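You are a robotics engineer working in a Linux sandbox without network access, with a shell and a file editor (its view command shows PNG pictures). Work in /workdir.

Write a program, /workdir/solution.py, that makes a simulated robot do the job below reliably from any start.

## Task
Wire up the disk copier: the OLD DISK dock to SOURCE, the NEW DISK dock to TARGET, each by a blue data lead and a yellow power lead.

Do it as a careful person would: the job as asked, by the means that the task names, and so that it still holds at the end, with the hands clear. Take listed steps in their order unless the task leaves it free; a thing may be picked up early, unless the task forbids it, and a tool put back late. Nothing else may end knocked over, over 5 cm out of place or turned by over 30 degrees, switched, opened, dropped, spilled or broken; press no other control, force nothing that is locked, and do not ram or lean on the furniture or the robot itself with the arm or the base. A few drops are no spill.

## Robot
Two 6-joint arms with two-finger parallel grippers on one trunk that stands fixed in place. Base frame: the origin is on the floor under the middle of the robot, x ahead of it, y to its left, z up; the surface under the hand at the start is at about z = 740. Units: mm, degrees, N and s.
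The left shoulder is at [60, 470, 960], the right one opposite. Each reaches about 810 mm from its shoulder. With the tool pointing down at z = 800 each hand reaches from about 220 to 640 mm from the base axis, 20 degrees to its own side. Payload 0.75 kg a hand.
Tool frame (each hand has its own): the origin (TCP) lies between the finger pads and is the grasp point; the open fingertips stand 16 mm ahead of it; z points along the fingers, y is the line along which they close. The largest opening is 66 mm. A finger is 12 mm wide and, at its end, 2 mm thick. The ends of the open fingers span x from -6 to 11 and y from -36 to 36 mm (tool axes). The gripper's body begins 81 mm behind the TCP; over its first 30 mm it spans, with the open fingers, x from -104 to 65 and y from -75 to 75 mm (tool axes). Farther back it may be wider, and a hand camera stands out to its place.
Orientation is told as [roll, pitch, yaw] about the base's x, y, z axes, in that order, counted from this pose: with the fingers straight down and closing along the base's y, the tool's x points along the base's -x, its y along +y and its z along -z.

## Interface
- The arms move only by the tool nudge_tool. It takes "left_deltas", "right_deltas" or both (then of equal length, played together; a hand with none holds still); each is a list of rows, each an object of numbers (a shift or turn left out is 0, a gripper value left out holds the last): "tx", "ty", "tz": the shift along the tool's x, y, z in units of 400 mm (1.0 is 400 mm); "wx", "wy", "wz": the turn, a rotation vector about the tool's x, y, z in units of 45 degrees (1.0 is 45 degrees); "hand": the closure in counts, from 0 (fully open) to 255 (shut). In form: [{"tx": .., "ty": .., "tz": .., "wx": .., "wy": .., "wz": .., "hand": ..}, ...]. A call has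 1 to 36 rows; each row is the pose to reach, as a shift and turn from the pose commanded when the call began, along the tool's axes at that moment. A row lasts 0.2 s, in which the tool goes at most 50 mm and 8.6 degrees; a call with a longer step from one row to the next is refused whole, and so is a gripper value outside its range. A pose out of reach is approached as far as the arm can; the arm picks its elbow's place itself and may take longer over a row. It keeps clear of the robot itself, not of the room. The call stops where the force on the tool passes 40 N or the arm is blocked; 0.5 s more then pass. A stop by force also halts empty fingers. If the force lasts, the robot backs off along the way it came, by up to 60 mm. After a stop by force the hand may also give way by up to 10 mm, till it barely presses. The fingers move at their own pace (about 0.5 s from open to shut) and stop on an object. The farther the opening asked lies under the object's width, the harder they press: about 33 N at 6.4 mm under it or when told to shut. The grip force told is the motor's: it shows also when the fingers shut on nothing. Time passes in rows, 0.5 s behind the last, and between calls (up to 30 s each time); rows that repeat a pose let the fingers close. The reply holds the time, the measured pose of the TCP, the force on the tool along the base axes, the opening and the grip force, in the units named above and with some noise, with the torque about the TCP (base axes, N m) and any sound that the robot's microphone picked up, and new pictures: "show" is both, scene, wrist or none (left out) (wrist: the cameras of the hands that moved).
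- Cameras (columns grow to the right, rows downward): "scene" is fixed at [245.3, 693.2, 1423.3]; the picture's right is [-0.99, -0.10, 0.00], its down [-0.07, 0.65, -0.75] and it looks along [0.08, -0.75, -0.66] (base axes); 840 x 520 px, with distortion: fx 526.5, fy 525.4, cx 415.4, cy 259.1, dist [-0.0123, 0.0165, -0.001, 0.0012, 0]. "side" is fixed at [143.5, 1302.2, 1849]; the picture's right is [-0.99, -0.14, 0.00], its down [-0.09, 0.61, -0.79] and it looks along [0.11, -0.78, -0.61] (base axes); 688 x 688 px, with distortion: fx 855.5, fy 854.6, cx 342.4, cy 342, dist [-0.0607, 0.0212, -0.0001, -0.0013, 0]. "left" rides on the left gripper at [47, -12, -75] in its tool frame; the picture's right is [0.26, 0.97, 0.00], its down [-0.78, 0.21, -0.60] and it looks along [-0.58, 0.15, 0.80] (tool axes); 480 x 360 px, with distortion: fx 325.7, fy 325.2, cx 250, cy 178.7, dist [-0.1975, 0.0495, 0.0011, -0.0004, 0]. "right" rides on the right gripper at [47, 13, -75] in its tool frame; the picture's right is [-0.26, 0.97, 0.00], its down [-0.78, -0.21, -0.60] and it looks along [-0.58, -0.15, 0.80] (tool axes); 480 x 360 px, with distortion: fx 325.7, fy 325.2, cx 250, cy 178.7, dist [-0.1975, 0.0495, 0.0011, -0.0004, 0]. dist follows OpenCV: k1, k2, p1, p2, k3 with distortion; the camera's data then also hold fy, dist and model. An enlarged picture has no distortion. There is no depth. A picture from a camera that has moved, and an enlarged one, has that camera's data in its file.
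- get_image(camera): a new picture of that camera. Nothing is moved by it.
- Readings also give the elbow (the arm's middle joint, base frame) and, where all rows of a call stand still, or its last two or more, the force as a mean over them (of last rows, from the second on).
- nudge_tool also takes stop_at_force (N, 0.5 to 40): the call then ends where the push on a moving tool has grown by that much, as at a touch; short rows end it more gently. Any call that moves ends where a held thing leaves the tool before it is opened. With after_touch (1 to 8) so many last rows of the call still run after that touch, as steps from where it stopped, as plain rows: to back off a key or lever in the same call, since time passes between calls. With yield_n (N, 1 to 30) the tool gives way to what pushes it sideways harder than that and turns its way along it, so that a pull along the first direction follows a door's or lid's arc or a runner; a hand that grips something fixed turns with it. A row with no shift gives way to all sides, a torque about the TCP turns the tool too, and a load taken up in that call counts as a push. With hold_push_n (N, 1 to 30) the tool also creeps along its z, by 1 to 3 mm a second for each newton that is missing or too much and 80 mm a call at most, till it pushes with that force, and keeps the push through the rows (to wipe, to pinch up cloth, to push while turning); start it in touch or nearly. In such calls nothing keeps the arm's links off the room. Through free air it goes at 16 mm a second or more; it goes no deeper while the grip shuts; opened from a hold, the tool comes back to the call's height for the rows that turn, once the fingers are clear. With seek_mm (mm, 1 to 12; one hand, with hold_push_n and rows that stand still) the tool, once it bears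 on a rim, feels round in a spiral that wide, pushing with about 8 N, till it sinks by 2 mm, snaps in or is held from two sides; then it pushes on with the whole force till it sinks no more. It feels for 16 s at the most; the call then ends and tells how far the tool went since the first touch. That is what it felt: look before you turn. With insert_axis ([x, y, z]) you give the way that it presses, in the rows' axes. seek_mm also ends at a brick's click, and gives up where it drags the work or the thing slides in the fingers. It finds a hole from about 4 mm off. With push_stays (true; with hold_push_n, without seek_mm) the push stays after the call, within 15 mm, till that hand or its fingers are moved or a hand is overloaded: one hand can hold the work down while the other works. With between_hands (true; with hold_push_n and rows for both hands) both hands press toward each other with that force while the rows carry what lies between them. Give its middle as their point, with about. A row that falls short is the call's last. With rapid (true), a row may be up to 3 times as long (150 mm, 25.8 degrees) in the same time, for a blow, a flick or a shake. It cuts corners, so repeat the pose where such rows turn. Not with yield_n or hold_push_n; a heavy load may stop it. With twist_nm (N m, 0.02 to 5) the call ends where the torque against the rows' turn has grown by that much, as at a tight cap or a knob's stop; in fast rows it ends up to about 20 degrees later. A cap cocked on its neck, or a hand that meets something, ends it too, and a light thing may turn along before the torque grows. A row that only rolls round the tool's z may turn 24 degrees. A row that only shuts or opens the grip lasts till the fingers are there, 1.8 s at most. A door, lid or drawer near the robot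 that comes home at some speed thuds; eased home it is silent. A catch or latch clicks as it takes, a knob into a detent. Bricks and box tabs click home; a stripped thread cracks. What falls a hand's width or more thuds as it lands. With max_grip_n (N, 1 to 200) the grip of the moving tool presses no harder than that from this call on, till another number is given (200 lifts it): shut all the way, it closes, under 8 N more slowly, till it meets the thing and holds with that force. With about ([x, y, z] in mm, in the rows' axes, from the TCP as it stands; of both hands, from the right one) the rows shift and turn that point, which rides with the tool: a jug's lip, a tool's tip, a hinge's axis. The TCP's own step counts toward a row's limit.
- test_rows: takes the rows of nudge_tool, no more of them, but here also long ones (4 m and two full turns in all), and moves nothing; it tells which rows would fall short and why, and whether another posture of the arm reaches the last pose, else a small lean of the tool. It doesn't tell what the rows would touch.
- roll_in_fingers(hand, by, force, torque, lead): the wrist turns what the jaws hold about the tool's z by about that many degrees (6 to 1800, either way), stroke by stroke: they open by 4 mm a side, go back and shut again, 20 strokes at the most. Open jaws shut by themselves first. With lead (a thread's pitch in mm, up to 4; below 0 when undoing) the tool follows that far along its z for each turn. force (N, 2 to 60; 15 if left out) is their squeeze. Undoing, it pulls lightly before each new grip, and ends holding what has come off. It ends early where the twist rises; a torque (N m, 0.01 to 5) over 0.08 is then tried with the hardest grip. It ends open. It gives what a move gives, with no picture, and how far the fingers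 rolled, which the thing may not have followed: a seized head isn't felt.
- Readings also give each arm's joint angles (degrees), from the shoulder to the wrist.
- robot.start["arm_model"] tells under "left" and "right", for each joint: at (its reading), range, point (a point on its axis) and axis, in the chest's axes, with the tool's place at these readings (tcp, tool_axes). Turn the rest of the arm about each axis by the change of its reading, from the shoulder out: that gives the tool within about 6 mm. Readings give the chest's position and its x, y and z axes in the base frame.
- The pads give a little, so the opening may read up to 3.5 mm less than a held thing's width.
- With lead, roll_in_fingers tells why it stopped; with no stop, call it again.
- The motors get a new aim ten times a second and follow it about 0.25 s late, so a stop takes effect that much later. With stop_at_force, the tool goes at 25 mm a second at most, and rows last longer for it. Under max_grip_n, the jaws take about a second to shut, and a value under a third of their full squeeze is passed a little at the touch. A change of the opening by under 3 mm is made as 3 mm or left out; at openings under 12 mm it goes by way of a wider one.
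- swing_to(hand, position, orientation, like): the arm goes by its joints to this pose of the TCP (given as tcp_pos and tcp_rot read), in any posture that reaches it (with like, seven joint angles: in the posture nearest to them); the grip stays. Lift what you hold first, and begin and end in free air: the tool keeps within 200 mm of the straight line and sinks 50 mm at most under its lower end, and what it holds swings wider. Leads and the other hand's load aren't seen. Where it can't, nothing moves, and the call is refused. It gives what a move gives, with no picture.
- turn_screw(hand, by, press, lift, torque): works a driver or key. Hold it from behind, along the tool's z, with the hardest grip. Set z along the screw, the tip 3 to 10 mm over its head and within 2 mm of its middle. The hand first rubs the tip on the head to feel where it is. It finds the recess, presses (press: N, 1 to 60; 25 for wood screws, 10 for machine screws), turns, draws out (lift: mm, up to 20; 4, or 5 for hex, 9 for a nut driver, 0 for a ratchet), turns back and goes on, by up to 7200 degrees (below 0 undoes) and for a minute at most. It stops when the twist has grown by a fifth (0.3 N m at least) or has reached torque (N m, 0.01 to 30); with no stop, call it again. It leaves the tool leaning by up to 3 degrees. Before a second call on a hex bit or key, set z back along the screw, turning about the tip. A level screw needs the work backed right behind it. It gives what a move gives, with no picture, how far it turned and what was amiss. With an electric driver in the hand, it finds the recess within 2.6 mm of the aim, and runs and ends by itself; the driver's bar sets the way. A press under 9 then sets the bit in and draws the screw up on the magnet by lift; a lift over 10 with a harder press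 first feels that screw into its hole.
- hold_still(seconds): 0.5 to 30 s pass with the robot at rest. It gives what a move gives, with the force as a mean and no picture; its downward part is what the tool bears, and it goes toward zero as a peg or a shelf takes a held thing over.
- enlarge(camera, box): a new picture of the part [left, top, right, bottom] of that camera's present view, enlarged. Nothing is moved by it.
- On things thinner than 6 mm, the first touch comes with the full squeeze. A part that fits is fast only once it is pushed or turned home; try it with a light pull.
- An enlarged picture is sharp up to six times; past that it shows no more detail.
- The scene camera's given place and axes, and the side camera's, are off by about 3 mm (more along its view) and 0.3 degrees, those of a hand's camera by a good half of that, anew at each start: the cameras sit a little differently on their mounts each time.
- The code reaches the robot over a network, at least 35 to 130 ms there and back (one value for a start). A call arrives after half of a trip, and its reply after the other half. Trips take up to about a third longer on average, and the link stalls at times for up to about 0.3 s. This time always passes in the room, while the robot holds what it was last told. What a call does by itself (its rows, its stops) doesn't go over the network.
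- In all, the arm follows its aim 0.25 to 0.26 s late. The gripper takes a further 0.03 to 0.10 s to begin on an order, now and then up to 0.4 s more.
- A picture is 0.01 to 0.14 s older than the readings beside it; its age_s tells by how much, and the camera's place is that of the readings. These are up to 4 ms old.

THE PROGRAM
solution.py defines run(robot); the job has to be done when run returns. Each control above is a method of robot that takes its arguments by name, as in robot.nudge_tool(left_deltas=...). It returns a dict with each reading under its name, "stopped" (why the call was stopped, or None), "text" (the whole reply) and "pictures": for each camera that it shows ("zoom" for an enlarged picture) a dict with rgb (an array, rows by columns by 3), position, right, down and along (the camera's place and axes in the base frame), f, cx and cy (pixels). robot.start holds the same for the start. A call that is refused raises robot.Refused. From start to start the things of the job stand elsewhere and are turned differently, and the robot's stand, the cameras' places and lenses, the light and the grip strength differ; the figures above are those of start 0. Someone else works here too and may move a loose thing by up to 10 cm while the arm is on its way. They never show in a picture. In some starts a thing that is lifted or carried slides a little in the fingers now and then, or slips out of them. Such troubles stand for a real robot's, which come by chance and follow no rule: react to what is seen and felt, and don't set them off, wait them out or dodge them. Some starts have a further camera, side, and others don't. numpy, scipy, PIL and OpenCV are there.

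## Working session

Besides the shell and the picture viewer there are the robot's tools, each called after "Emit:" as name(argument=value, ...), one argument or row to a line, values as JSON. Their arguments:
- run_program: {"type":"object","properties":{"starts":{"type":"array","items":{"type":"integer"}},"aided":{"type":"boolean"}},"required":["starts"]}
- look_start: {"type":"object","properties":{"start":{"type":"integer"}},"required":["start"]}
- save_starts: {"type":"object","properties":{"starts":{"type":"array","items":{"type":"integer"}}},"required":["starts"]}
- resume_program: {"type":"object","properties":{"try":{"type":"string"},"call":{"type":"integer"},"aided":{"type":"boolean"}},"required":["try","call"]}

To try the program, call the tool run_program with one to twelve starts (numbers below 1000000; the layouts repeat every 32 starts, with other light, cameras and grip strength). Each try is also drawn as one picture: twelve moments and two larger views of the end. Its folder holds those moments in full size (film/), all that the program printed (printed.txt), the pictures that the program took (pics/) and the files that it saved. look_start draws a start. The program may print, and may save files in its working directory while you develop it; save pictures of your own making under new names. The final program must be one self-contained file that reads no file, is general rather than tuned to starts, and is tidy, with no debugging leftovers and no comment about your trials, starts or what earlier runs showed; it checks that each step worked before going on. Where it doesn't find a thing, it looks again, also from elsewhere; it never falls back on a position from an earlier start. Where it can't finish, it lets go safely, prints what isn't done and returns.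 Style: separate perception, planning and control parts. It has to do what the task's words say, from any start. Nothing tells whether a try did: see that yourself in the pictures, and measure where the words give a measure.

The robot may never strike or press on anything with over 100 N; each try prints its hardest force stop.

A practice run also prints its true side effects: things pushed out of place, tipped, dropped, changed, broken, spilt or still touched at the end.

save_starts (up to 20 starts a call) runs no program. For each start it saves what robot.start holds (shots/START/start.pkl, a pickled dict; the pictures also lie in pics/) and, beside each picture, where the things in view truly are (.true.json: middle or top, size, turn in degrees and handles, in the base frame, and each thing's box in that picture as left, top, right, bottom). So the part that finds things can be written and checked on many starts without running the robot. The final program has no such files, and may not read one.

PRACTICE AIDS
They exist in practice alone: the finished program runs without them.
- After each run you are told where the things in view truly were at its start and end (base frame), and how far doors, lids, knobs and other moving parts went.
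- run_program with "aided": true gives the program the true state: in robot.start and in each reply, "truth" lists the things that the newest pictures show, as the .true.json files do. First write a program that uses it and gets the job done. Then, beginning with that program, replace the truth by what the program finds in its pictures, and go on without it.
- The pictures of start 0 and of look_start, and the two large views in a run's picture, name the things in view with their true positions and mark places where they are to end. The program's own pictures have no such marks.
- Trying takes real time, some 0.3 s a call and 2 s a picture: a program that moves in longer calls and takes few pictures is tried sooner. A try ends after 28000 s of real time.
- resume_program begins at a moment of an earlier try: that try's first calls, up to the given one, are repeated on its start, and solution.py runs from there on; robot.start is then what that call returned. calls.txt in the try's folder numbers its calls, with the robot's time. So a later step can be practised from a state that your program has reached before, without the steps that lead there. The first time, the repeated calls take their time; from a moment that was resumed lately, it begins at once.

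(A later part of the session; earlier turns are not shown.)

```bash
cd /workdir; cat src/e_plugs.py src/f_table.py
```

```text
# ======================================================================================
# Perception: plugs
# ======================================================================================

LEAST_TINT = 0.2
GOOD_SHARE = 0.82


def tint(rgb, kind):
    """How strongly pixels have the colour of this kind of lead: about 0 on the table, and 0.5 on the lead."""
    r, g, b = np.moveaxis(rgb.astype(np.float32), -1, 0)
    if kind == "data":
        return (b - r) / (b + r + 20)
    return (np.minimum(r, g) - b) / (np.minimum(r, g) + b + 25) - 0.1


def plug_outline(view, shape, pose, spacing):
    """Points of the plug on its silhouette, with their pixels and outward normals."""
    parts = [shape.body(), shape.boot(), shape.cord_stub()]
    pixels = [view.pixels(pose(part)) for part in parts]
    hulls = [cv2.convexHull(p.astype(np.float32), returnPoints=False).ravel() for p in pixels]
    found = []
    for k in (0, 1):
        others = [pixels[i][hulls[i]].astype(np.float32) for i in range(3) if i != k]
        corners, solid = pixels[k][hulls[k]], parts[k][hulls[k]]
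        sides = np.roll(corners, -1, axis=0) - corners
        lengths = np.linalg.norm(sides, axis=1)
        ends = np.cumsum(lengths)
        for distance in np.arange(0, ends[-1], spacing):
            i = np.searchsorted(ends, distance, side="right")
            point = solid[i] + (solid[(i + 1) % len(solid)] - solid[i]) * (1 - (ends[i] - distance) / lengths[i])
            pixel = view.pixels(pose(point))
            if all(cv2.pointPolygonTest(other, tuple(pixel), True) < -spacing / 3 for other in others):
                normal = np.array([sides[i, 1], -sides[i, 0]]) / lengths[i]
                found.append((point, pixel, normal * np.sign(normal @ (pixel - corners.mean(axis=0)))))
    return [np.array(column) for column in zip(*found)]


@dataclass
class EdgeMatches:
    """Silhouette points of a plug, the pixels of the edges found for them, and the edges' normals per mm."""
    points: np.ndarray
    pixels: np.ndarray
    normals: np.ndarray
    sought: int

    def errors(self, view, pose):
        return ((view.pixels(pose(self.points)) - self.pixels) * self.normals).sum(axis=1, keepdims=True)


def match_edges(view, kind, shape, pose, reach, hidden=None):
    """Finds where the plug's colour ends, within reach mm of the silhouette that the pose gives."""
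    scale = view.K[0, 0] / np.linalg.norm(pose.p)
    points, pixels, normals = plug_outline(view, shape, pose, 0.8 * scale)
    usable = (pixels > 5).all(axis=1) & (pixels < [view.width - 6, view.height - 6]).all(axis=1)
    if hidden is not None:
        usable &= ~hidden(pose(points))
    if usable.sum() < 12:
        return None
    points, pixels, normals = points[usable], pixels[usable], normals[usable]
    blur = int(np.clip(0.8 * scale, 4, 7))
    steps = np.arange(-int(2 * reach * scale) - blur - 2, int(2 * reach * scale) + blur + 3) / 2
    colours = view.sample(view.rgb.astype(np.float32), pixels[:, None] + steps[None, :, None] * normals[:, None], 0.0)
    inside = tint(colours, kind) > LEAST_TINT
    found = []
    for i in range(len(points)):
        edges = [k for k in np.nonzero(inside[i, :-1] & ~inside[i, 1:])[0]
                 if blur <= k < len(steps) - blur - 1 and inside[i, k - 2:k].all() and not inside[i, k + 1:k + 4].any()]
        if edges:
            k = min(edges, key=lambda k: abs(steps[k]))
            profile = colours[i, k - blur:k + blur + 2]
            profile = profile - profile.mean(axis=1, keepdims=True)
            contrast = profile[0] - profile[-1]
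            share = np.clip((profile - profile[-1]) @ contrast / (contrast @ contrast + 1e-6), 0, 1)
            edge = pixels[i] + normals[i] * (steps[k - blur] + share.sum() / 2 - 0.25)
            found.append((points[i], edge, normals[i] / scale))
    return EdgeMatches(*map(np.array, zip(*found)), len(points)) if len(found) >= 12 else None


def track_plug(shots, kind, prior, covariance, reaches, hidden=None):
    """Fits a plug's silhouette in shots (views with their cameras' poses); also tells the share of it that fits."""
    pose, prior_information, tolerance = prior, np.linalg.inv(covariance), 0.1 + 0.15 * len(shots)
    shots = [(view, camera.inverse()) for view, camera in shots]

    def errors(trial):
        return np.vstack([match.errors(view, to_camera @ trial) for match, (view, to_camera) in zip(matches, shots)])

    for reach in reaches:
        matches = [match_edges(view, kind, PLUGS[kind], to_camera @ pose, reach, hidden) for view, to_camera in shots]
        if None in matches:
            return prior, 0.0
        pose, _, _ = fit_pose(errors, pose, prior, prior_information, 1.5 * tolerance,
                              np.geomspace(max(reach, tolerance), max(reach / 4, tolerance), 4))
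    return pose, (np.abs(errors(pose)) < 1.5 * tolerance).sum() / sum(match.sought for match in matches)


def spread(frame, shifts, degrees):
    """The covariance of a twist that has these spreads along and about the axes of a frame."""
    axes = np.kron(np.eye(2), frame.R)
    return axes @ np.diag(np.r_[shifts, np.radians(degrees)] ** 2) @ axes.T


def best_fit(shots, kind, guesses, shifts, degrees, reaches, hidden=None):
    """Tries guesses of a plug's pose until one fits well; gives the best fit and its share."""
    best = None, -1.0
    for guess in guesses:
        pose, share = track_plug(shots, kind, guess, spread(guess, shifts, degrees), reaches, hidden)
        if share > best[1] + 0.02:
            best = pose, share
        if share > GOOD_SHARE:
            break
    return best


def locate_loose_plug(shot, plug):
    """A loose plug's true pose from one near picture; None unless it lies about as expected."""
    pose, share = best_fit([shot], plug.kind, [plug.pose], [5, 5, 2], [2.5, 2.5, 8], (7, 4, 2, 1.2, 0.7))
    return pose if share > GOOD_SHARE and np.linalg.norm(turn_vector(plug.pose.R.T @ pose.R)[:2]) < 8 * DEG else None


def search_loose_plug(shots, plug, eye):
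    """A loose plug's true pose from two near pictures, however it is rolled, tilted or hung up; None if it is gone."""
    sight = (eye - plug.pose.p) / (eye - plug.pose.p)[2]
    rolls = (0, 30, -30) if plug.kind == "power" else (0, 30, -30, 60, -60, 90)
    guesses = [plug.pose.shifted(sight * lift) @ Pose(turn(EY * pitch * DEG) @ turn(EX * roll * DEG))
               for lift, pitch in ((2, 0), (8, 20), (8, -15), (16, 0), (16, 40), (30, 15)) for roll in rolls]
    pose, share = best_fit(shots, plug.kind, guesses, [8, 8, 8], [10, 10, 10], (8, 6, 4, 2.5, 1.5, 1))
    return pose if share > 0.5 and pose.p[2] > TABLE_Z else None


def locate_held_plug(view, kind, hold):
    """A held plug's pose in the tool's axes; it may have slid or swivelled between the pads."""
    def behind_near_finger(points):
        x, y, _ = (view.mount(points) - hold.p * EY).T
        return (y * np.sign(view.mount.p[1]) > PLUGS[kind].width / 2 - 2) & (x < 14)

    guesses = [hold @ Pose(turn(EY * pitch * DEG), EX * slide)
               for pitch in (0, 12, -12, 25, -25) for slide in (0, -6, 6)]
    pose, share = best_fit([(view, view.mount)], kind, guesses, [2.5, 1.5, 2], [0.8, 4, 0.8], (4, 2, 1, 0.6),
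                           behind_near_finger)
    return pose if share > 0.55 else None


def gap_to_seat(shot, kind, seat):
    """How far a plug stands out from its seat in a socket; None if it isn't there."""
    guesses = [seat @ Pose(p=-EX * out) for out in (0, 4, 8)]
    pose, share = best_fit([shot], kind, guesses, [4, 0.7, 0.3], [3, 1.5, 3], (3, 1.5, 0.8))
    return -(seat.inverse() @ pose).p[0] if share > 0.45 else None


def first_is_on_top(shot, kind, point, ways):
    """At a crossing of two cords of one colour: whether the shading there runs along the first of their two ways."""
    view, to_camera = shot[0], shot[1].inverse()
    scale = view.K[0, 0] / np.linalg.norm(to_camera(point))
    middle, *ahead = view.pixels(to_camera(point + np.array([np.zeros(3), *ways])))
    grid = np.dstack(np.indices(view.grey.shape)[::-1])
    cord = np.uint8(cv2.GaussianBlur(tint(view.rgb, kind), (0, 0), 0.3 * scale) > LEAST_TINT)
    inset = cv2.distanceTransform(cord, cv2.DIST_L2, 5) / scale
    thickest = cv2.GaussianBlur(inset, (0, 0), 0.6 * scale) - 0.05 * np.linalg.norm(grid - middle, axis=2) / scale
    centre = grid.reshape(-1, 2)[np.argmax(thickest)]
    patch = (np.linalg.norm(grid - centre, axis=2) < 1.5 * PLUGS[kind].cord_radius * scale) & (inset > 0.9)
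    slopes = np.dstack(np.gradient(cv2.GaussianBlur(view.grey, (0, 0), 0.25 * scale))[::-1])[patch]
    changes = [np.abs(slopes @ unit(pixel - middle)).sum() for pixel in ahead]
    return changes[0] < changes[1]


# ======================================================================================
# Perception: the leads on the table
# ======================================================================================

def clear_of_fingers(view, rays):
    """How far lines of sight (at depth 1) pass by the open fingers."""
    clearance = np.full(rays.shape[:-1], np.inf, np.float32)
    for sign in (-1, 1):
        corners = view.mount.inverse()(finger_corners(FULL_OPENING, sign))
        hull = cv2.convexHull((corners[:, :2] / corners[:, 2:]).astype(np.float32))[:, 0]
        normals = np.array([unit(side[::-1] * [1, -1]) for side in np.roll(hull, -1, axis=0) - hull])
        clearance = np.minimum(clearance, (rays @ normals.T - (hull * normals).sum(axis=1)).max(axis=-1))
    return clearance


class TableMap:
    """The table seen from one point and drawn from above, one pixel a mm: rows run along x, columns along y."""

    CORNER = np.array([140.0, -520.0])
    SHAPE = (430, 1040)
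    LEVEL = TABLE_Z + 4

    def __init__(self, views, cameras):
        self.eye = np.mean([camera.p for camera in cameras], axis=0)
        grid = np.dstack([*np.indices(self.SHAPE), np.zeros(self.SHAPE)]) + [*self.CORNER, self.LEVEL]
        colours, weights = 0, 0
        for view, camera in zip(views, cameras):
            points = camera.inverse()(grid)
            pixels = view.pixels(points)
            rays = points[..., :2] / np.maximum(points[..., 2:], 1e-3)
            border = np.minimum(pixels, [view.width - 1, view.height - 1] - pixels).min(axis=2) / view.K[0, 0]
            room = np.minimum(clear_of_fingers(view, rays) - 0.025, border)
            weight = (np.clip(room, 0, 0.3) * (np.abs(rays).max(axis=2) < 1.2)) ** 4
            colours = colours + view.sample(view.rgb.astype(np.float32), pixels, 0.0) * weight[..., None]
            weights = weights + weight
        self.seen = weights > 1e-10
        self.rgb = (colours / np.maximum(weights, 1e-10)[..., None]).astype(np.float32)

    def cell(self, points):
        """Where points in space show in the map."""
        points = np.asarray(points, float)
        share = (self.eye[2] - self.LEVEL) / (self.eye[2] - points[..., 2:])
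        return self.eye[:2] + (points[..., :2] - self.eye[:2]) * share - self.CORNER

    def place(self, cells, height):
        """The points at a height that show in these cells."""
        height = np.broadcast_to(height, np.shape(cells)[:-1])[..., None]
        share = (self.eye[2] - height) / (self.eye[2] - self.LEVEL)
        return np.concatenate([self.eye[:2] + (cells + self.CORNER - self.eye[:2]) * share, height], axis=-1)

    def tinted(self, kind):
        """How much more each cell has the colour of this kind of lead than the ground round it."""
        tints = np.maximum(tint(self.rgb, kind), -0.08) * self.seen
        return cv2.morphologyEx(tints.astype(np.float32), cv2.MORPH_TOPHAT, np.ones((35, 35), np.uint8))


def value_at(image, cells):
    return ndimage.map_coordinates(image, np.moveaxis(cells, -1, 0), order=1)


@dataclass(eq=False)
class Plug:
    """A plug, the label of the socket that it is in, and the other end of its lead."""
    kind: str
    pose: Pose
    score: float = 1.3
    socket: str = None
    partner: "Plug" = None

    @property
    def heading(self):
        return np.arctan2(self.pose.R[1, 0], self.pose.R[0, 0])

    @property
    def tail(self):
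        return self.pose(PLUGS[self.kind].tail)

    @property
    def roll(self):
        """How far it is rolled about its length from lying flat, either way up."""
        return wrapped(2 * np.arctan2(self.pose.R[2, 1], self.pose.R[2, 2])) / 2

    @property
    def on_edge(self):
        return self.kind == "data" and abs(self.roll) > 60 * DEG


def plug_template(shape, heading):
    """Weighs a plug's body and boot against the ground round them."""
    x, y = np.indices((65, 65)) - 32.0
    along, across = x * np.cos(heading) + y * np.sin(heading), np.abs(y * np.cos(heading) - x * np.sin(heading))
    end, side = shape.length / 2, shape.width / 2
    zones = [(1.0, 0, end - 0.5, 0, side - 0.5), (0.3, -end - 6, 5, 0, 2), (-0.3, end + 6, 3, 0, side),
             (-0.5, 0, end - 2, side + 6.5, 2.5), (-0.2, -end - 7, 3, 8.5, 2)]
    template = 0
    for weight, middle, half_length, offset, half_width in zones:
        zone = np.clip(half_length + 0.5 - np.abs(along - middle), 0, 1)
        zone = zone * np.clip(half_width + 0.5 - np.abs(across - offset), 0, 1)
        template = template + weight * zone / zone.sum()
    return template.astype(np.float32)


def find_loose_plugs(table, kind, colour, front):
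    """The places that look like a plug lying before the boxes, best first."""
    shape, headings = PLUGS[kind], np.arange(0, 360, 5) * DEG
    best, way = np.zeros(table.SHAPE, np.float32), np.zeros(table.SHAPE)
    for heading in headings:
        score = cv2.filter2D(colour, -1, plug_template(shape, heading), borderType=cv2.BORDER_CONSTANT)
        way[score > best] = heading
        best = np.maximum(best, score)
    best[int(front - 5 - table.CORNER[0]):] = 0
    cells, plugs = np.dstack(np.indices(table.SHAPE)), []
    while len(plugs) < 6 and best.max() > 0.95:
        cell = np.unravel_index(np.argmax(best), best.shape)
        pose = Pose(turn(EZ * way[cell]), table.place(np.array(cell), TABLE_Z + shape.height / 2))
        plugs.append(Plug(kind, pose, float(best[cell])))
        offsets = np.abs((cells - cell) @ pose.R[:2, :2] + [4, 0])
        best[(offsets[..., 0] < shape.length) & (offsets[..., 1] < shape.width * 0.8)] = 0
    return plugs


def follow_cord(table, support, start, ends):
    """The smoothest ways along the colour from one plug's tail to the others': their costs and their cells."""
    step, bends = 4.0, np.radians([-26, -16, -9, -4, 0, 4, 9, 16, 26])
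    tails = table.cell([plug.tail for plug in ends])
    cells, headings, costs = table.cell([start.tail]), np.array([start.heading + np.pi]), np.zeros(1)
    trail, arrivals = [(cells, None)], {}
    for count in range(1, int(1.3 * CORD_LENGTH / step)):
        headings = (headings[:, None] + bends).ravel()
        cells = np.repeat(cells, len(bends), axis=0) + step * np.c_[np.cos(headings), np.sin(headings)]
        costs = (costs[:, None] + (bends / (11 * DEG)) ** 2).ravel() + 5 * (1 - value_at(support, cells))
        order = np.argsort(costs)
        states = np.floor(np.c_[cells / 1.5, wrapped(headings) / (7 * DEG)][order]) @ [1e6, 1e2, 1]
        kept = order[np.sort(np.unique(states, return_index=True)[1])[:1500]]
        cells, headings, costs = cells[kept], headings[kept], costs[kept]
        trail.append((cells, kept // len(bends)))
        for plug, tail in zip(ends, tails):
            length = CORD_LENGTH + 18 * (bool(start.socket) + bool(plug.socket))
            mismatch = (max(0.0, abs(count * step - length) - 20) / 8) ** 2
            total = (costs + mismatch + ((cells - tail) ** 2).sum(axis=1) / 3 ** 2
                     + (wrapped(headings - plug.heading) / (14 * DEG)) ** 2)
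            if total.min() < arrivals.get(plug, (np.inf,))[0]:
                arrivals[plug] = total.min(), count, np.argmin(total)
    ways = {}
    for plug, (cost, count, index) in arrivals.items():
        way = []
        for cells, parents in trail[count::-1]:
            way.append(cells[index])
            index = None if parents is None else parents[index]
        ways[plug] = cost, np.array(way[::-1])
    return ways


@dataclass
class Crossing:
    """Two leads, each named by one of its plugs, the point where they cross, and each one's way there."""
    plugs: tuple
    point: np.ndarray
    ways: list


class Layout:
    """All the plugs in a map of the table, paired by their cords, and the points that a finger might meet."""

    UNPAIRED_COST = 200.0

    def __init__(self, table, world, earlier=None):
        self.table, self.plugs, self.cords, self.doubt = table, [], {}, {}
        self.buried = []
        self.tints = {kind: table.tinted(kind) for kind in PLUGS}
        for kind, own in self.tints.items():
            covered = np.clip((sum(self.tints.values()) - own - 0.06) / 0.16, 0, 1)
            solid = np.minimum(np.clip((own - 0.12) / 0.22, 0, 1) + 0.55 * covered, 1)
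            faint = cv2.GaussianBlur(np.clip((own - 0.04) / 0.16, 0, 1) + 0.7 * covered, (0, 0), 1.2)
            plugs = self._seated_plugs(world, kind, solid) + find_loose_plugs(table, kind, solid, world.front)
            self._pair(kind, plugs, np.maximum(np.minimum(faint / 0.85, 1), 0.5 * ~table.seen), earlier)
        self.strays = self._strays(sum(self.tints.values()) > 0.25)

    def _seated_plugs(self, world, kind, colour):
        poses = {label: world.seat(label, kind) for link in LINKS for label in link}
        spine = np.linspace(-10, 6, 9)[:, None] * EX
        colour = ndimage.maximum_filter(colour, 7)
        return [Plug(kind, pose, socket=label) for label, pose in poses.items()
                if value_at(colour, self.table.cell(pose(spine))).mean() > 0.8]

    def _pair(self, kind, plugs, support, earlier):
        """Picks the two leads that explain the plugs best, and notes by how much they beat the next choice."""
        ways = {}
        for i, start in enumerate(plugs[:-1]):
            for end, way in follow_cord(self.table, support, start, plugs[i + 1:]).items():
                ways[start, end] = way
        choices = []
        for pairs in itertools.chain(*(itertools.combinations(ways, count) for count in range(3))):
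            ends = [plug for pair in pairs for plug in pair]
            if len(set(ends)) == len(ends):
                cost = sum(ways[pair][0] + self._surprise(pair, earlier) for pair in pairs)
                cost += sum(self.UNPAIRED_COST * (plug.score - 0.8) for plug in plugs if plug not in ends)
                choices.append((cost, pairs))
        choices.sort(key=lambda choice: choice[0])
        self.doubt[kind] = len(choices) > 1 and choices[1][0] - choices[0][0] < 12
        self.choices = getattr(self, "choices", {}); self.choices[kind] = [round(c[0]) for c in choices[:3]], [(round(ways[p][0]), 4 * len(ways[p][1]) - 4) for p in choices[0][1]]
        for start, end in choices[0][1]:
            start.partner, end.partner = end, start
            self.cords[start] = self._raised(ways[start, end][1], start, end)
        self.plugs += [plug for plug in plugs if plug.partner or plug.socket or plug.score > 1.1]

    @staticmethod
    def _surprise(pair, earlier):
        """A cost for joining two plugs that lie where they lay before, when they were ends of different leads."""
        if earlier is None:
            return 0.0
        before = [next((old for old in earlier.plugs if old.kind == plug.kind
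                        and np.linalg.norm(old.pose.p - plug.pose.p) < 15), None) for plug in pair]
        known = [old for old in before if old is not None and old.partner is not None]
        return 0.0 if len(known) == 2 and known[0].partner is known[1] else 6.0 * len(known)

    def _raised(self, cells, start, end):
        """A cord's points in space: it hangs down from a plug that is in a socket."""
        run, lift = np.linspace(0, CORD_LENGTH, len(cells)), np.zeros(len(cells))
        for plug, distance in ((start, run), (end, run[::-1])):
            if plug.socket:
                lift = np.maximum(lift, (SOCKET_HEIGHT - 2) * np.cos(np.minimum(distance / 130, 1) * np.pi / 2) ** 2)
        return self.table.place(cells, TABLE_Z + 2 + lift)

    def leads(self, kind):
        """The leads of a kind, from left to right, each as its left and its right plug."""
        pairs = [sorted((plug, plug.partner), key=lambda end: -end.pose.p[1]) for plug in self.cords if plug.kind == kind]
        return sorted(pairs, key=lambda pair: -sum(end.pose.p[1] for end in pair))

    def crossings(self):
        """Where two leads cross that are both still unplugged."""
        lines = {plug: np.vstack([np.linspace(plug.pose(EX * 12), plug.tail, 10), cord,
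                                  np.linspace(plug.partner.tail, plug.partner.pose(EX * 12), 10)])
                 for plug, cord in self.cords.items() if not plug.socket and not plug.partner.socket}
        for plugs in itertools.combinations(lines, 2):
            first, second = (lines[plug] for plug in plugs)
            gaps = np.linalg.norm(first[:, None, :2] - second[:, :2], axis=2)
            i, j = np.unravel_index(np.argmin(gaps), gaps.shape)
            if gaps[i, j] < 3.5:
                yield Crossing(plugs, (first[i] + second[j]) / 2,
                               [unit(np.gradient(line, axis=0)[k]) for line, k in ((first, i), (second, j))])

    def first_shows_whole(self, crossing):
        """At a crossing of two colours: whether the first lead is the one that has no gap there."""
        least = []
        for plug, way in zip(crossing.plugs, crossing.ways):
            along, across = np.arange(-9, 10)[:, None, None] * way, np.arange(-3, 4)[:, None] * np.cross(EZ, way)
            least.append(value_at(self.tints[plug.kind], self.table.cell(crossing.point + along + across)).max(axis=1).min())
        return least[0] > least[1]

    def _strays(self, coloured):
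        """Coloured points that belong to no known plug or cord."""
        known = np.zeros(self.table.SHAPE, np.uint8)
        lines = [(cord, 13) for cord in self.cords.values()]
        lines += [(plug.pose([PLUGS[plug.kind].tail, EX * 12]), 29) for plug in self.plugs]
        for points, width in lines:
            cv2.polylines(known, [np.int32(self.table.cell(points)[:, ::-1])], False, 1, width)
        cells = 2.0 * np.argwhere((coloured & (known == 0))[::2, ::2])
        return self.table.place(cells, TABLE_Z + 2)

    def obstacles(self, target, own_cord=True):
        """Balls round all else that lies about: x, y, z, radius, and how firmly each stands in the way."""
        parts = [(self.strays, 2.0, 0.35)]
        for plug, cord in self.cords.items():
            if target in (plug, plug.partner):
                cord = cord[np.linalg.norm(cord - target.tail, axis=1) > 25] if own_cord else cord[:0]
            parts.append((cord, 2.5, 0.35))
        for plug in self.plugs:
            if plug is not target:
                shape, firmness = PLUGS[plug.kind], 3.0 if plug.socket else 1.0
                body = [(x, y * (shape.width / 2 - 5), 0) for x in np.linspace(-10, 10, 5) for y in (-1, 1)]
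                parts += [(plug.pose(body), 5.5, firmness), (plug.pose(np.outer([-22, -17, 17, 21], EX)), 4.0, firmness)]
        return np.vstack([np.c_[points, np.tile(rest, (len(points), 1))] for points, *rest in parts])
```

```bash
cd /workdir; cat src/g_planning.py src/h_control.py
```

```text
# ======================================================================================
# Planning
# ======================================================================================

SIDES = {"left": 1, "right": -1}
ENTRY_DISTANCE = 100.0


def backed(tool, distance):
    """A tool's pose drawn back along its fingers."""
    return tool.shifted(-tool.R[:, 2] * distance)


def hold_pose(kind, lean, shift, flipped=False):
    """A plug's pose in the axes of a tool whose fingertips reach to its underside, shift mm ahead of its middle."""
    tool = tool_pose([0, 0, 0], lean, np.pi * flipped)
    tips = tool([(-6, 0, 16), (8, 0, 16)])
    tool.p = EX * (shift - tips[:, 0].mean()) - EZ * (PLUGS[kind].height / 2 - 0.4 + tips[:, 2].min())
    return tool.inverse()


def grip_frame(plug):
    """The frame by which the fingers take a loose plug: rolled with it as far as the table leaves them room."""
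    shape, roll = PLUGS[plug.kind], plug.roll
    if plug.kind == "power" or plug.on_edge:
        roll = wrapped(4 * roll) / 4
    height, reach = max(plug.pose.p[2] - TABLE_Z, shape.height / 2), shape.width / 2 + 8
    follow = np.clip(abs(roll) - 5 * DEG, 0, np.arcsin(min((height - 3) / reach, 0.55)))
    raised = max(0.0, reach * np.sin(follow) + shape.height / 2 - height)
    along = plug.pose.R[:, 0]
    across = unit(np.cross(EZ, along))
    level = Pose(np.c_[along, across, np.cross(along, across)], plug.pose.p)
    return level @ Pose(turn(EX * follow * np.sign(roll))) @ Pose(p=EZ * raised)


def pinched(hold):
    """A plug's pose in the tool's axes once the pads have centred and squared it."""
    along, across = unit(hold.R[:, 0] * [1, 0, 1]), EY * np.sign(hold.R[1, 1])
    return Pose(np.c_[along, across, np.cross(along, across)], hold.p * [1, 0, 1])


def clutter_cost(tool, opening, width, obstacles):
    """How badly the fingers would meet other things on their way in and as they shut: 0 if clear, 1 at a touch."""
    x, y, z = tool.inverse()(obstacles[:, :3]).T
    radius, firmness = obstacles[:, 3:].T
    height = np.clip(16 - z, 0, 75)
    free = np.maximum(z - 16 + 3, width / 2 + 2 - np.abs(y))
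    tips = np.maximum.reduce([free, np.abs(x - 1) - 7, np.abs(y) - opening / 2 - 2])
    wedges = np.maximum.reduce([free, np.abs(x - 1) - 7 - 0.3 * height,
                                np.abs(y) - opening / 2 - 2 - np.minimum(0.47 * height, 27)])
    costs = [weight * np.clip(1 - (gap - radius) / 3.5, 0, 2.5)
             for gap, weight in ((tips, np.maximum(firmness, 1)), (wedges, firmness))]
    return float(np.max(costs, initial=0.0))


def link_of(label):
    return next(link for link in LINKS if label in link)


def mate(label):
    """The label of the socket that is to be joined to this one."""
    return next(other for other in link_of(label) if other != label)


def strain(label, tail, other_tail):
    """How ill a lead lies with the end meant for a socket here: looped over itself, or dragged and twisted."""
    to_its_side = (tail[1] - other_tail[1]) * (1 if label == link_of(label)[0] else -1)
    return np.clip((100 - to_its_side) / 50, 0, 2) + np.clip((np.hypot(*(tail - other_tail)[:2]) - 255) / 40, 0, 2.5)


def hanging_cord(first, last):
    """Seen from above, a cord whose ends both lead away from the boxes."""
    t = np.linspace(0, 1, 40)[:, None]
    curves = [first + (last - first) * (3 - 2 * t) * t ** 2 - EX * 3 * depth * t * (1 - t) for depth in range(0, 260, 10)]
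    return min(curves, key=lambda curve: abs(np.linalg.norm(np.diff(curve, axis=0), axis=1).sum() - CORD_LENGTH))


@dataclass
class Step:
    """A plug, the socket it is meant for, the hand and hold for it, and maybe a spot on the table that it goes to first."""
    cost: float
    plug: Plug
    label: str
    side: str
    hold: Pose
    opening: float
    spot: Pose = None


class Planner:
    """Chooses the next step from what lies on the table and from what has been tried."""

    SOCKET_LEANS = np.radians([26, 31, 21, 16, 36])
    MOVING_LEANS = np.radians([20, 5, 35, -10, -25])

    def __init__(self, world):
        self.world = world
        self.failed_grasps = []
        self.moves = Counter()
        self.hand = hand_points(24.0)

    def reach_cost(self, side, *tools):
        """How awkward these poses are for an arm, and the ways between them; infinite beyond its reach."""
        model, cost = self.world.kinematics[side], 0.0
        joints = model.zero
        between = [a.moved(a.twist_to(b) * share) for a, b in zip(tools, tools[1:]) for share in (1 / 3, 2 / 3, 1)]
        for tool in [tools[0], *between]:
            joints = model.inverse(tool, joints)
            elbow, roll, wrist = joints[2:5] / DEG
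            if (np.linalg.norm(model.forward(joints)[0].p - tool.p) > 1 or elbow < 24 or wrist < 7 or abs(roll) > 120
                    or (joints != model.within_range(joints, 6 * DEG)).any()):
                return np.inf
            cost = max(cost, (45 - elbow) / 40, (20 - wrist) / 40)
        return cost

    def clearance(self, tool):
        """How far the hand stays from the boxes and the disks, and its body from the table."""
        gaps = [tool(self.hand[self.hand[:, 2] < -60])[:, 2].min() - TABLE_Z - 8]
        for name, blocks in BLOCKS.items():
            u, v, out = (self.world.face(name).inverse() @ tool)(self.hand).T
            gaps += [np.maximum.reduce([out + near, -out - far, np.abs(u) - half, v - height]).min()
                     for near, far, half, height in blocks]
        return min(gaps)

    def socket_cost(self, side, label, kind, hold):
        """How well a plug held in this way can be pushed home by this arm."""
        tool = self.world.seat(label, kind) @ hold.inverse()
        clearance = self.clearance(tool)
        if clearance < 1.5:
            return np.inf
        room_to_swivel = self.clearance(self.world.seat(label, kind) @ Pose(turn(EY * 4 * DEG)) @ hold.inverse())
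        return self.reach_cost(side, tool) + max(0.0, (5 - clearance) / 10) + 0.2 * (room_to_swivel < 2)

    def socket_hold(self, side, label, kind):
        """The best hold for an arm on a plug that is in a socket."""
        holds = [hold_pose(kind, lean, 0) for lean in self.SOCKET_LEANS]
        return min(holds, key=lambda hold: self.socket_cost(side, label, kind, hold))

    def other_viewpoint(self, side, tool):
        """A pose from which the hand's camera sees what lies before the fingers from the side."""
        poses = [backed(tool, distance) @ Pose(turn(EZ * roll * DEG)) for distance in (25, 60) for roll in (85, -85, 50, -50)]
        return next((pose for pose in poses if self.clearance(pose) > 15 and self.reach_cost(side, tool, pose) < np.inf),
                    backed(tool, 60))

    def _grasps(self, plug, obstacles, leans, shifts, flips):
        """Holds, tool poses and openings for a plug where it lies, the least hindered first."""
        width, frame, grasps = PLUGS[plug.kind].width, grip_frame(plug), []
        obstacles = obstacles[np.linalg.norm(obstacles[:, :3] - plug.pose.p, axis=1) < 110]
        for flipped, (rank, lean), shift in itertools.product(flips, enumerate(leans), shifts):
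            hold = hold_pose(plug.kind, lean, shift, flipped)
            tool = frame @ hold.inverse()
            cost, opening = min((clutter_cost(tool, width + room, width, obstacles) + (18 - room) / 30, width + room)
                                for room in (18, 12, 7))
            cost += 0.06 * rank + 0.04 * abs(shift - shifts[0]) + 0.2 * flipped + self._failure_cost(tool)
            if self.clearance(tool) > 4:
                grasps.append((cost, hold, tool, opening))
        return sorted(grasps, key=lambda grasp: grasp[0])

    def _failure_cost(self, tool):
        """A grasp that is like one which has failed costs more."""
        twists = [tool.twist_to(other) for other in self.failed_grasps]
        return sum(0.8 * np.exp(-np.sum((twist[:3] / 6) ** 2) - np.sum((twist[3:] / 0.25) ** 2)) for twist in twists)

    def _seated_tail(self, label, kind):
        return self.world.seat(label, kind)(PLUGS[kind].tail)

    def _direct_step(self, plug, label, layout):
        """The best way to take a plug straight to a socket, or None."""
        if plug.on_edge:
            return None
        best = None
        for cost, hold, tool, opening in self._grasps(plug, layout.obstacles(plug), self.SOCKET_LEANS,
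                                                      (2.5, 0, -3, -6), [False]):
            if best is not None and cost >= best.cost:
                break
            goal = self.world.socket(label, plug.kind).shifted(-EX * 60) @ hold.inverse()
            for side in SIDES:
                total = cost + self.socket_cost(side, label, plug.kind, hold)
                if total < np.inf:
                    total += self.reach_cost(side, tool, backed(tool, ENTRY_DISTANCE), goal)
                if total < (np.inf if best is None else best.cost):
                    best = Step(total, plug, label, side, hold, opening)
        if best is not None and not plug.partner.socket:
            best.cost += strain(label, self._seated_tail(label, plug.kind), plug.partner.tail)
        return best

    def _spots(self, plug, label, layout):
        """Clear places on the table from which a plug can go straight to a socket, with their costs, best first."""
        shape, socket, spots = PLUGS[plug.kind], self.world.socket(label, plug.kind), []
        obstacles, hold = layout.obstacles(plug, own_cord=False), hold_pose(plug.kind, self.SOCKET_LEANS[0], 2.5)
        for back, y, heading in itertools.product((80, 105, 130, 155), range(-240, 241, 20), (0, -35, 35, -70, 70)):
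            spot = Pose(turn(EZ * heading * DEG), [self.world.front - back, socket.p[1] + y, TABLE_Z + shape.height / 2])
            tail = spot(shape.tail)
            crowding = np.linalg.norm(obstacles[:, None, :2] - spot(np.outer([-20, 0, 20], EX))[:, :2], axis=2)
            cost = (np.clip((30 - crowding.min(initial=np.inf)) / 12, 0, 3) + strain(label, tail, plug.partner.tail)
                    + abs(y) / 1500 + abs(heading) / 500 + abs(wrapped(heading * DEG - plug.heading)) / 20)
            if not plug.partner.socket:
                cost += strain(mate(label), self._seated_tail(mate(label), plug.kind), tail)
            taut = plug.partner.socket and np.linalg.norm(tail - plug.partner.tail) > 0.85 * CORD_LENGTH
            if abs(spot.p[1] - self.world.face("copier").p[1]) < 330 and not taut:
                spots.append((cost, spot))
        sides = [side for side in SIDES if self.socket_cost(side, label, plug.kind, hold) < np.inf]
        spots = (item for item in sorted(spots, key=lambda item: item[0])
                 if any(self.reach_cost(side, item[1] @ hold.inverse()) < 0.2 for side in sides))
        return list(itertools.islice(spots, 40))

    def _first_reached(self, spots, plug, side, tool, hold):
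        """The best of the spots that a hand can carry a plug to; one held on edge is let go half tipped over."""
        tipping = (-1) ** self.moves[plug.kind]
        tips = [Pose(turn(EX * sign * 45 * DEG), EZ * 10) for sign in (tipping, -tipping)] if plug.on_edge else [Pose()]
        for tip, (cost, spot) in itertools.product(tips, spots):
            goal = spot @ tip @ hold.inverse()
            if self.clearance(goal) > 5 and self.reach_cost(side, tool, goal) < 0.45:
                return cost, spot @ tip
        return None, None

    def spot_for(self, step, layout, tool, hold):
        """Where a hand should put the plug of a step that it can't finish, or None."""
        return self._first_reached(self._spots(step.plug, step.label, layout), step.plug, step.side, tool, hold)[1]

    def _moving_step(self, plug, label, layout):
        """The best way to lay a plug down where it is handier, or None."""
        grasps = self._grasps(plug, layout.obstacles(plug), self.MOVING_LEANS, (0, 5, -5, 10, -10, -14), [False, True])
        spots, best = self._spots(plug, label, layout), None
        for (cost, hold, tool, opening), side in itertools.product(grasps[:40] if spots else [], SIDES):
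            cost += 0.7 + 0.5 * self.moves[label, plug.kind]
            if best is not None and cost + spots[0][0] > best.cost - 0.2:
                break
            if self.reach_cost(side, tool, backed(tool, ENTRY_DISTANCE)) < 0.45:
                spot_cost, spot = self._first_reached(spots, plug, side, tool, hold)
                if spot is not None and (best is None or cost + spot_cost < best.cost):
                    best = Step(cost + spot_cost, plug, label, side, hold, opening, spot)
        return best

    def step_for(self, plug, label, layout):
        """The best step toward getting this plug into this socket, or None."""
        steps = [self._direct_step(plug, label, layout)]
        if steps[0] is None or steps[0].cost > 0.9:
            steps.append(self._moving_step(plug, label, layout))
        return min(filter(None, steps), key=lambda step: step.cost, default=None)

    def _lead_for(self, layout, link, kind):
        """The lead that is begun in these sockets, or else the free one that lies on their side."""
        leads, outward = layout.leads(kind), 1 if link == LINKS[0] else -1
        seated = [plug for plug in layout.plugs if plug.kind == kind and plug.socket in link]
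        if seated:
            return next((lead for lead in leads if seated[0] in lead and
                         all(plug.socket in (*link, None) for plug in lead) and len(seated) == 1), None)
        free = [lead for lead in leads[::outward] if not any(plug.socket for plug in lead)]
        if free and (len(leads) == 2 or outward * (free[0][0].pose.p + free[0][1].pose.p
                                                   - 2 * self.world.face("copier").p)[1] > 160):
            return free[0]
        return None

    def _opening_cost(self, layout, lead, link):
        """What speaks against beginning this lead now: others that lie on it, and plugs that its cord would cover."""
        cord = hanging_cord(*(self._seated_tail(label, lead[0].kind) for label in link))
        distances = [np.linalg.norm((cord - plug.pose.p)[:, :2], axis=1).min()
                     for plug in layout.plugs if not plug.socket and plug not in lead]
        covering = 0.5 * np.clip((32 - np.array(distances)) / 16, 0, 1).sum()
        return 1.5 + covering + 2.5 * sum(plug in lead for plug in layout.buried)

    def next_step(self, layout, near_link):
        """The best step of all, or None. A lead that is begun comes first, and then those of the nearer link."""
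        wishes = []
        for link, kind in itertools.product(LINKS, PLUGS):
            lead = self._lead_for(layout, link, kind) or []
            loose = [plug for plug in lead if not plug.socket]
            if len(loose) == 1:
                wishes.append((0.0, loose[0], mate(loose[0].partner.socket)))
            elif loose:
                cost = self._opening_cost(layout, lead, link) + 0.8 * (link != near_link)
                wishes += [(cost, plug, label) for plug, label in zip(lead, link)]
        best = None
        for cost, plug, label in sorted(wishes, key=lambda wish: wish[0]):
            step = self.step_for(plug, label, layout) if best is None or cost < best.cost else None
            if step is not None and (best is None or step.cost + cost < best.cost):
                best = replace(step, cost=step.cost + cost)
        return best

    def undoing_step(self, layout):
        """A step that pulls out a plug whose lead can't join the right two sockets from there, or None."""
        seated = {(plug.socket, plug.kind): plug for plug in layout.plugs if plug.socket and plug.partner}
        for (label, kind), plug in sorted(seated.items(), key=lambda item: "DISK" in item[0][0]):
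            wrong = plug.partner.socket not in (None, mate(label))
            if (wrong or seated.get((mate(label), kind), plug.partner) is not plug.partner) and not layout.doubt[kind]:
                side = self.side_for(label, kind)
                hold = self.socket_hold(side, label, kind)
                step = Step(0.0, plug, mate(plug.partner.socket) if wrong else label, side, hold, PLUGS[kind].width + 14)
                step.spot = self.spot_for(step, layout, plug.pose @ hold.inverse(), hold)
                if step.spot is not None:
                    return step
        return None

    def side_for(self, label, kind):
        """The arm that reaches a socket best."""
        return "left" if self.world.socket(label, kind).p[1] > 0 else "right"


# ======================================================================================
# Control: one arm
# ======================================================================================

class Setback(Exception):
    """A step that didn't work out; the robot lets go, looks again and plans anew."""


class Arm:
    """Moves one hand to true poses, allowing for the errors of its readings and the friction of its joints."""

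    # How far each joint trails its command when it turns, how far it sags, and its stiffness (N mm per radian).
    FRICTION = np.radians([0.28, 0.85, 0.65, 0.22, 0.35, 0.4])
    SAG = np.radians([0, -0.35, 0.15, 0, -0.1, 0])
    STIFFNESS = np.array([1250, 4600, 4000, 1100, 2200, 500]) / DEG

    def __init__(self, robot, world, side):
        self.robot, self.world, self.side = robot, world, side
        self.model = world.kinematics[side]
        self._read(robot.start)
        self.command, self.command_known = self.read_tool, True
        picture = robot.start["pictures"][side]
        self.mount = self.read_tool.inverse() @ self._camera_pose(picture)
        self.lens = self.view(picture)

    @staticmethod
    def _camera_pose(picture):
        return Pose(squared_up(np.transpose([picture[k] for k in ("right", "down", "along")])), picture["position"])

    def _read(self, reply):
        self.reply = reply
        self.read_tool = Pose.from_reading(reply[self.side + "_tcp_pos"], reply[self.side + "_tcp_rot"])
        self.joints = self.model.fit(self.read_tool, reply[self.side + "_joint angles"])
        self.opening = reply[self.side + "_grip_width"]
        self.force = np.array(reply[self.side + "_ft_force"])

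    @property
    def tool(self):
        """Where the tool truly is."""
        return self.read_tool.moved(self.world.error(self.side, self.joints))

    def view(self, picture):
        read_tool = self._camera_pose(picture) @ self.mount.inverse()
        return View(picture, self.side, self.joints, read_tool, self.mount)

    def look(self):
        return self.view(self.robot.get_image(camera=self.side)["pictures"][self.side])

    def zoom(self, point, radius):
        """An enlarged picture round a point given in the tool's axes."""
        seen = self.mount.inverse()(point)
        half = np.clip(radius * self.lens.K[0, 0] / np.linalg.norm(seen), 30, 170) * np.array([4 / 3, 1])
        middle = np.clip(self.lens.pixels(seen), half, [self.lens.width, self.lens.height] - half)
        box = [int(edge) for edge in (*(middle - half), *(middle + half))]
        return self.view(self.robot.enlarge(camera=self.side, box=box)["pictures"]["zoom"])

    def joints_for(self, pose):
        """The joint readings at which the tool truly has this pose."""
        joints = self.model.inverse(pose, self.joints)
        for _ in range(2):
            joints = self.model.inverse(pose.moved(-self.world.error(self.side, joints)), joints)
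        return joints

    def _play(self, commands, pace, opening=None, **options):
        """Plays the commanded poses, cut into rows of at most pace mm; tells whether they ran to their end."""
        poses, last = [], self.command
        for command in commands:
            twist = last.twist_to(command)
            count = max(1, int(np.ceil(max(np.linalg.norm(twist[:3]) / pace, np.linalg.norm(twist[3:]) / (7 * DEG)))))
            poses += [last.moved(twist * (i + 1) / count) for i in range(count)]
            last = command
        for first in range(0, len(poses), 36):
            rows = []
            for pose in poses[first:first + 36]:
                local = self.command.inverse() @ pose
                row = dict(zip(("tx", "ty", "tz", "wx", "wy", "wz"),
                               np.r_[local.p / 400, turn_vector(local.R) / (45 * DEG)].tolist()))
                if opening is not None:
                    row["hand"] = round(255 * (1 - opening / FULL_OPENING))
                rows.append(row)
            self._read(self.robot.nudge_tool(**{self.side + "_deltas": rows}, **options))
            self.command = pose
            if self.reply["stopped"]:
                self.command, self.command_known = self.read_tool, True
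                return False
            if "out of reach" in self.reply["text"]:
                self.command_known = False
        return True

    def renew_command(self):
        """In free air: tells the arm its pose outright, if a row that fell short has left its command unknown."""
        if not self.command_known:
            pose = self.read_tool
            position, orientation = pose.reading()
            self._read(self.robot.swing_to(hand=self.side, position=position, orientation=orientation,
                                           like=self.reply[self.side + "_joint angles"]))
            self.command, self.command_known = pose, True

    def _command(self, pose, before, force=None):
        """The command that brings the tool from the joint angles before to a true pose, pushing there with a force."""
        joints = self.joints_for(pose)
        lead = self.SAG + self.FRICTION * np.tanh((joints - before) / (0.1 * DEG))
        if force is not None:
            lead = lead + self.model.forward(joints)[1][:3].T @ force / self.STIFFNESS
        return self.model.forward(self.model.within_range(joints + lead, 1.5 * DEG))[0]

    def move(self, *poses, pace=40.0, opening=None):
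        """Goes through true poses along straight lines."""
        befores = [self.joints] + [self.joints_for(pose) for pose in poses]
        if not self._play([self._command(pose, before) for pose, before in zip(poses, befores)], pace, opening):
            raise Setback(self.reply["stopped"])

    def approach(self, pose, run_up, opening=None):
        """Comes to a pose from run_up before it, always in the same way, so that it always errs alike."""
        start = pose.shifted(run_up)
        first, last = self._command(start, self.joints_for(pose)), self._command(pose, self.joints_for(start))
        steps = [first.moved(first.twist_to(last) * share) for share in (0.25, 0.5, 0.75, 1, 1)]
        self._play([first] * 3 + steps, 30.0, opening)

    def rehearse(self, pose, run_up, tolerance, tries, opening=None):
        """Repeats an approach until it ends near enough; returns the twist that makes up for its error."""
        trim = np.zeros(6)
        for attempt in range(tries):
            self.approach(pose.moved(trim), run_up, opening)
            error = pose.twist_to(self.tool)
            if self.reply["stopped"] or np.linalg.norm(error[:3]) > 15:
                raise Setback("the hand is held back")
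            trim -= error * (0.7 if attempt else 1.0)
            if np.linalg.norm(np.cross(error[:3], unit(run_up))) < tolerance:
                break
        return trim

    def push(self, pose, force):
        """Holds the tool at a pose and presses on along the force's own line."""
        self._play([self._command(pose, self.joints_for(pose.shifted(-10 * unit(force))), force)] * 2, 15.0)

    def rest(self):
        """Stops pressing on anything."""
        self._play([self.model.forward(self.joints + self.SAG)[0]] * 2, 30.0)

    def grip(self, opening):
        self._play([self.command] * 2, 40.0, opening)

    def heard(self, sound):
        return any(line.startswith("heard") and sound in line for line in self.reply["text"].splitlines())
```

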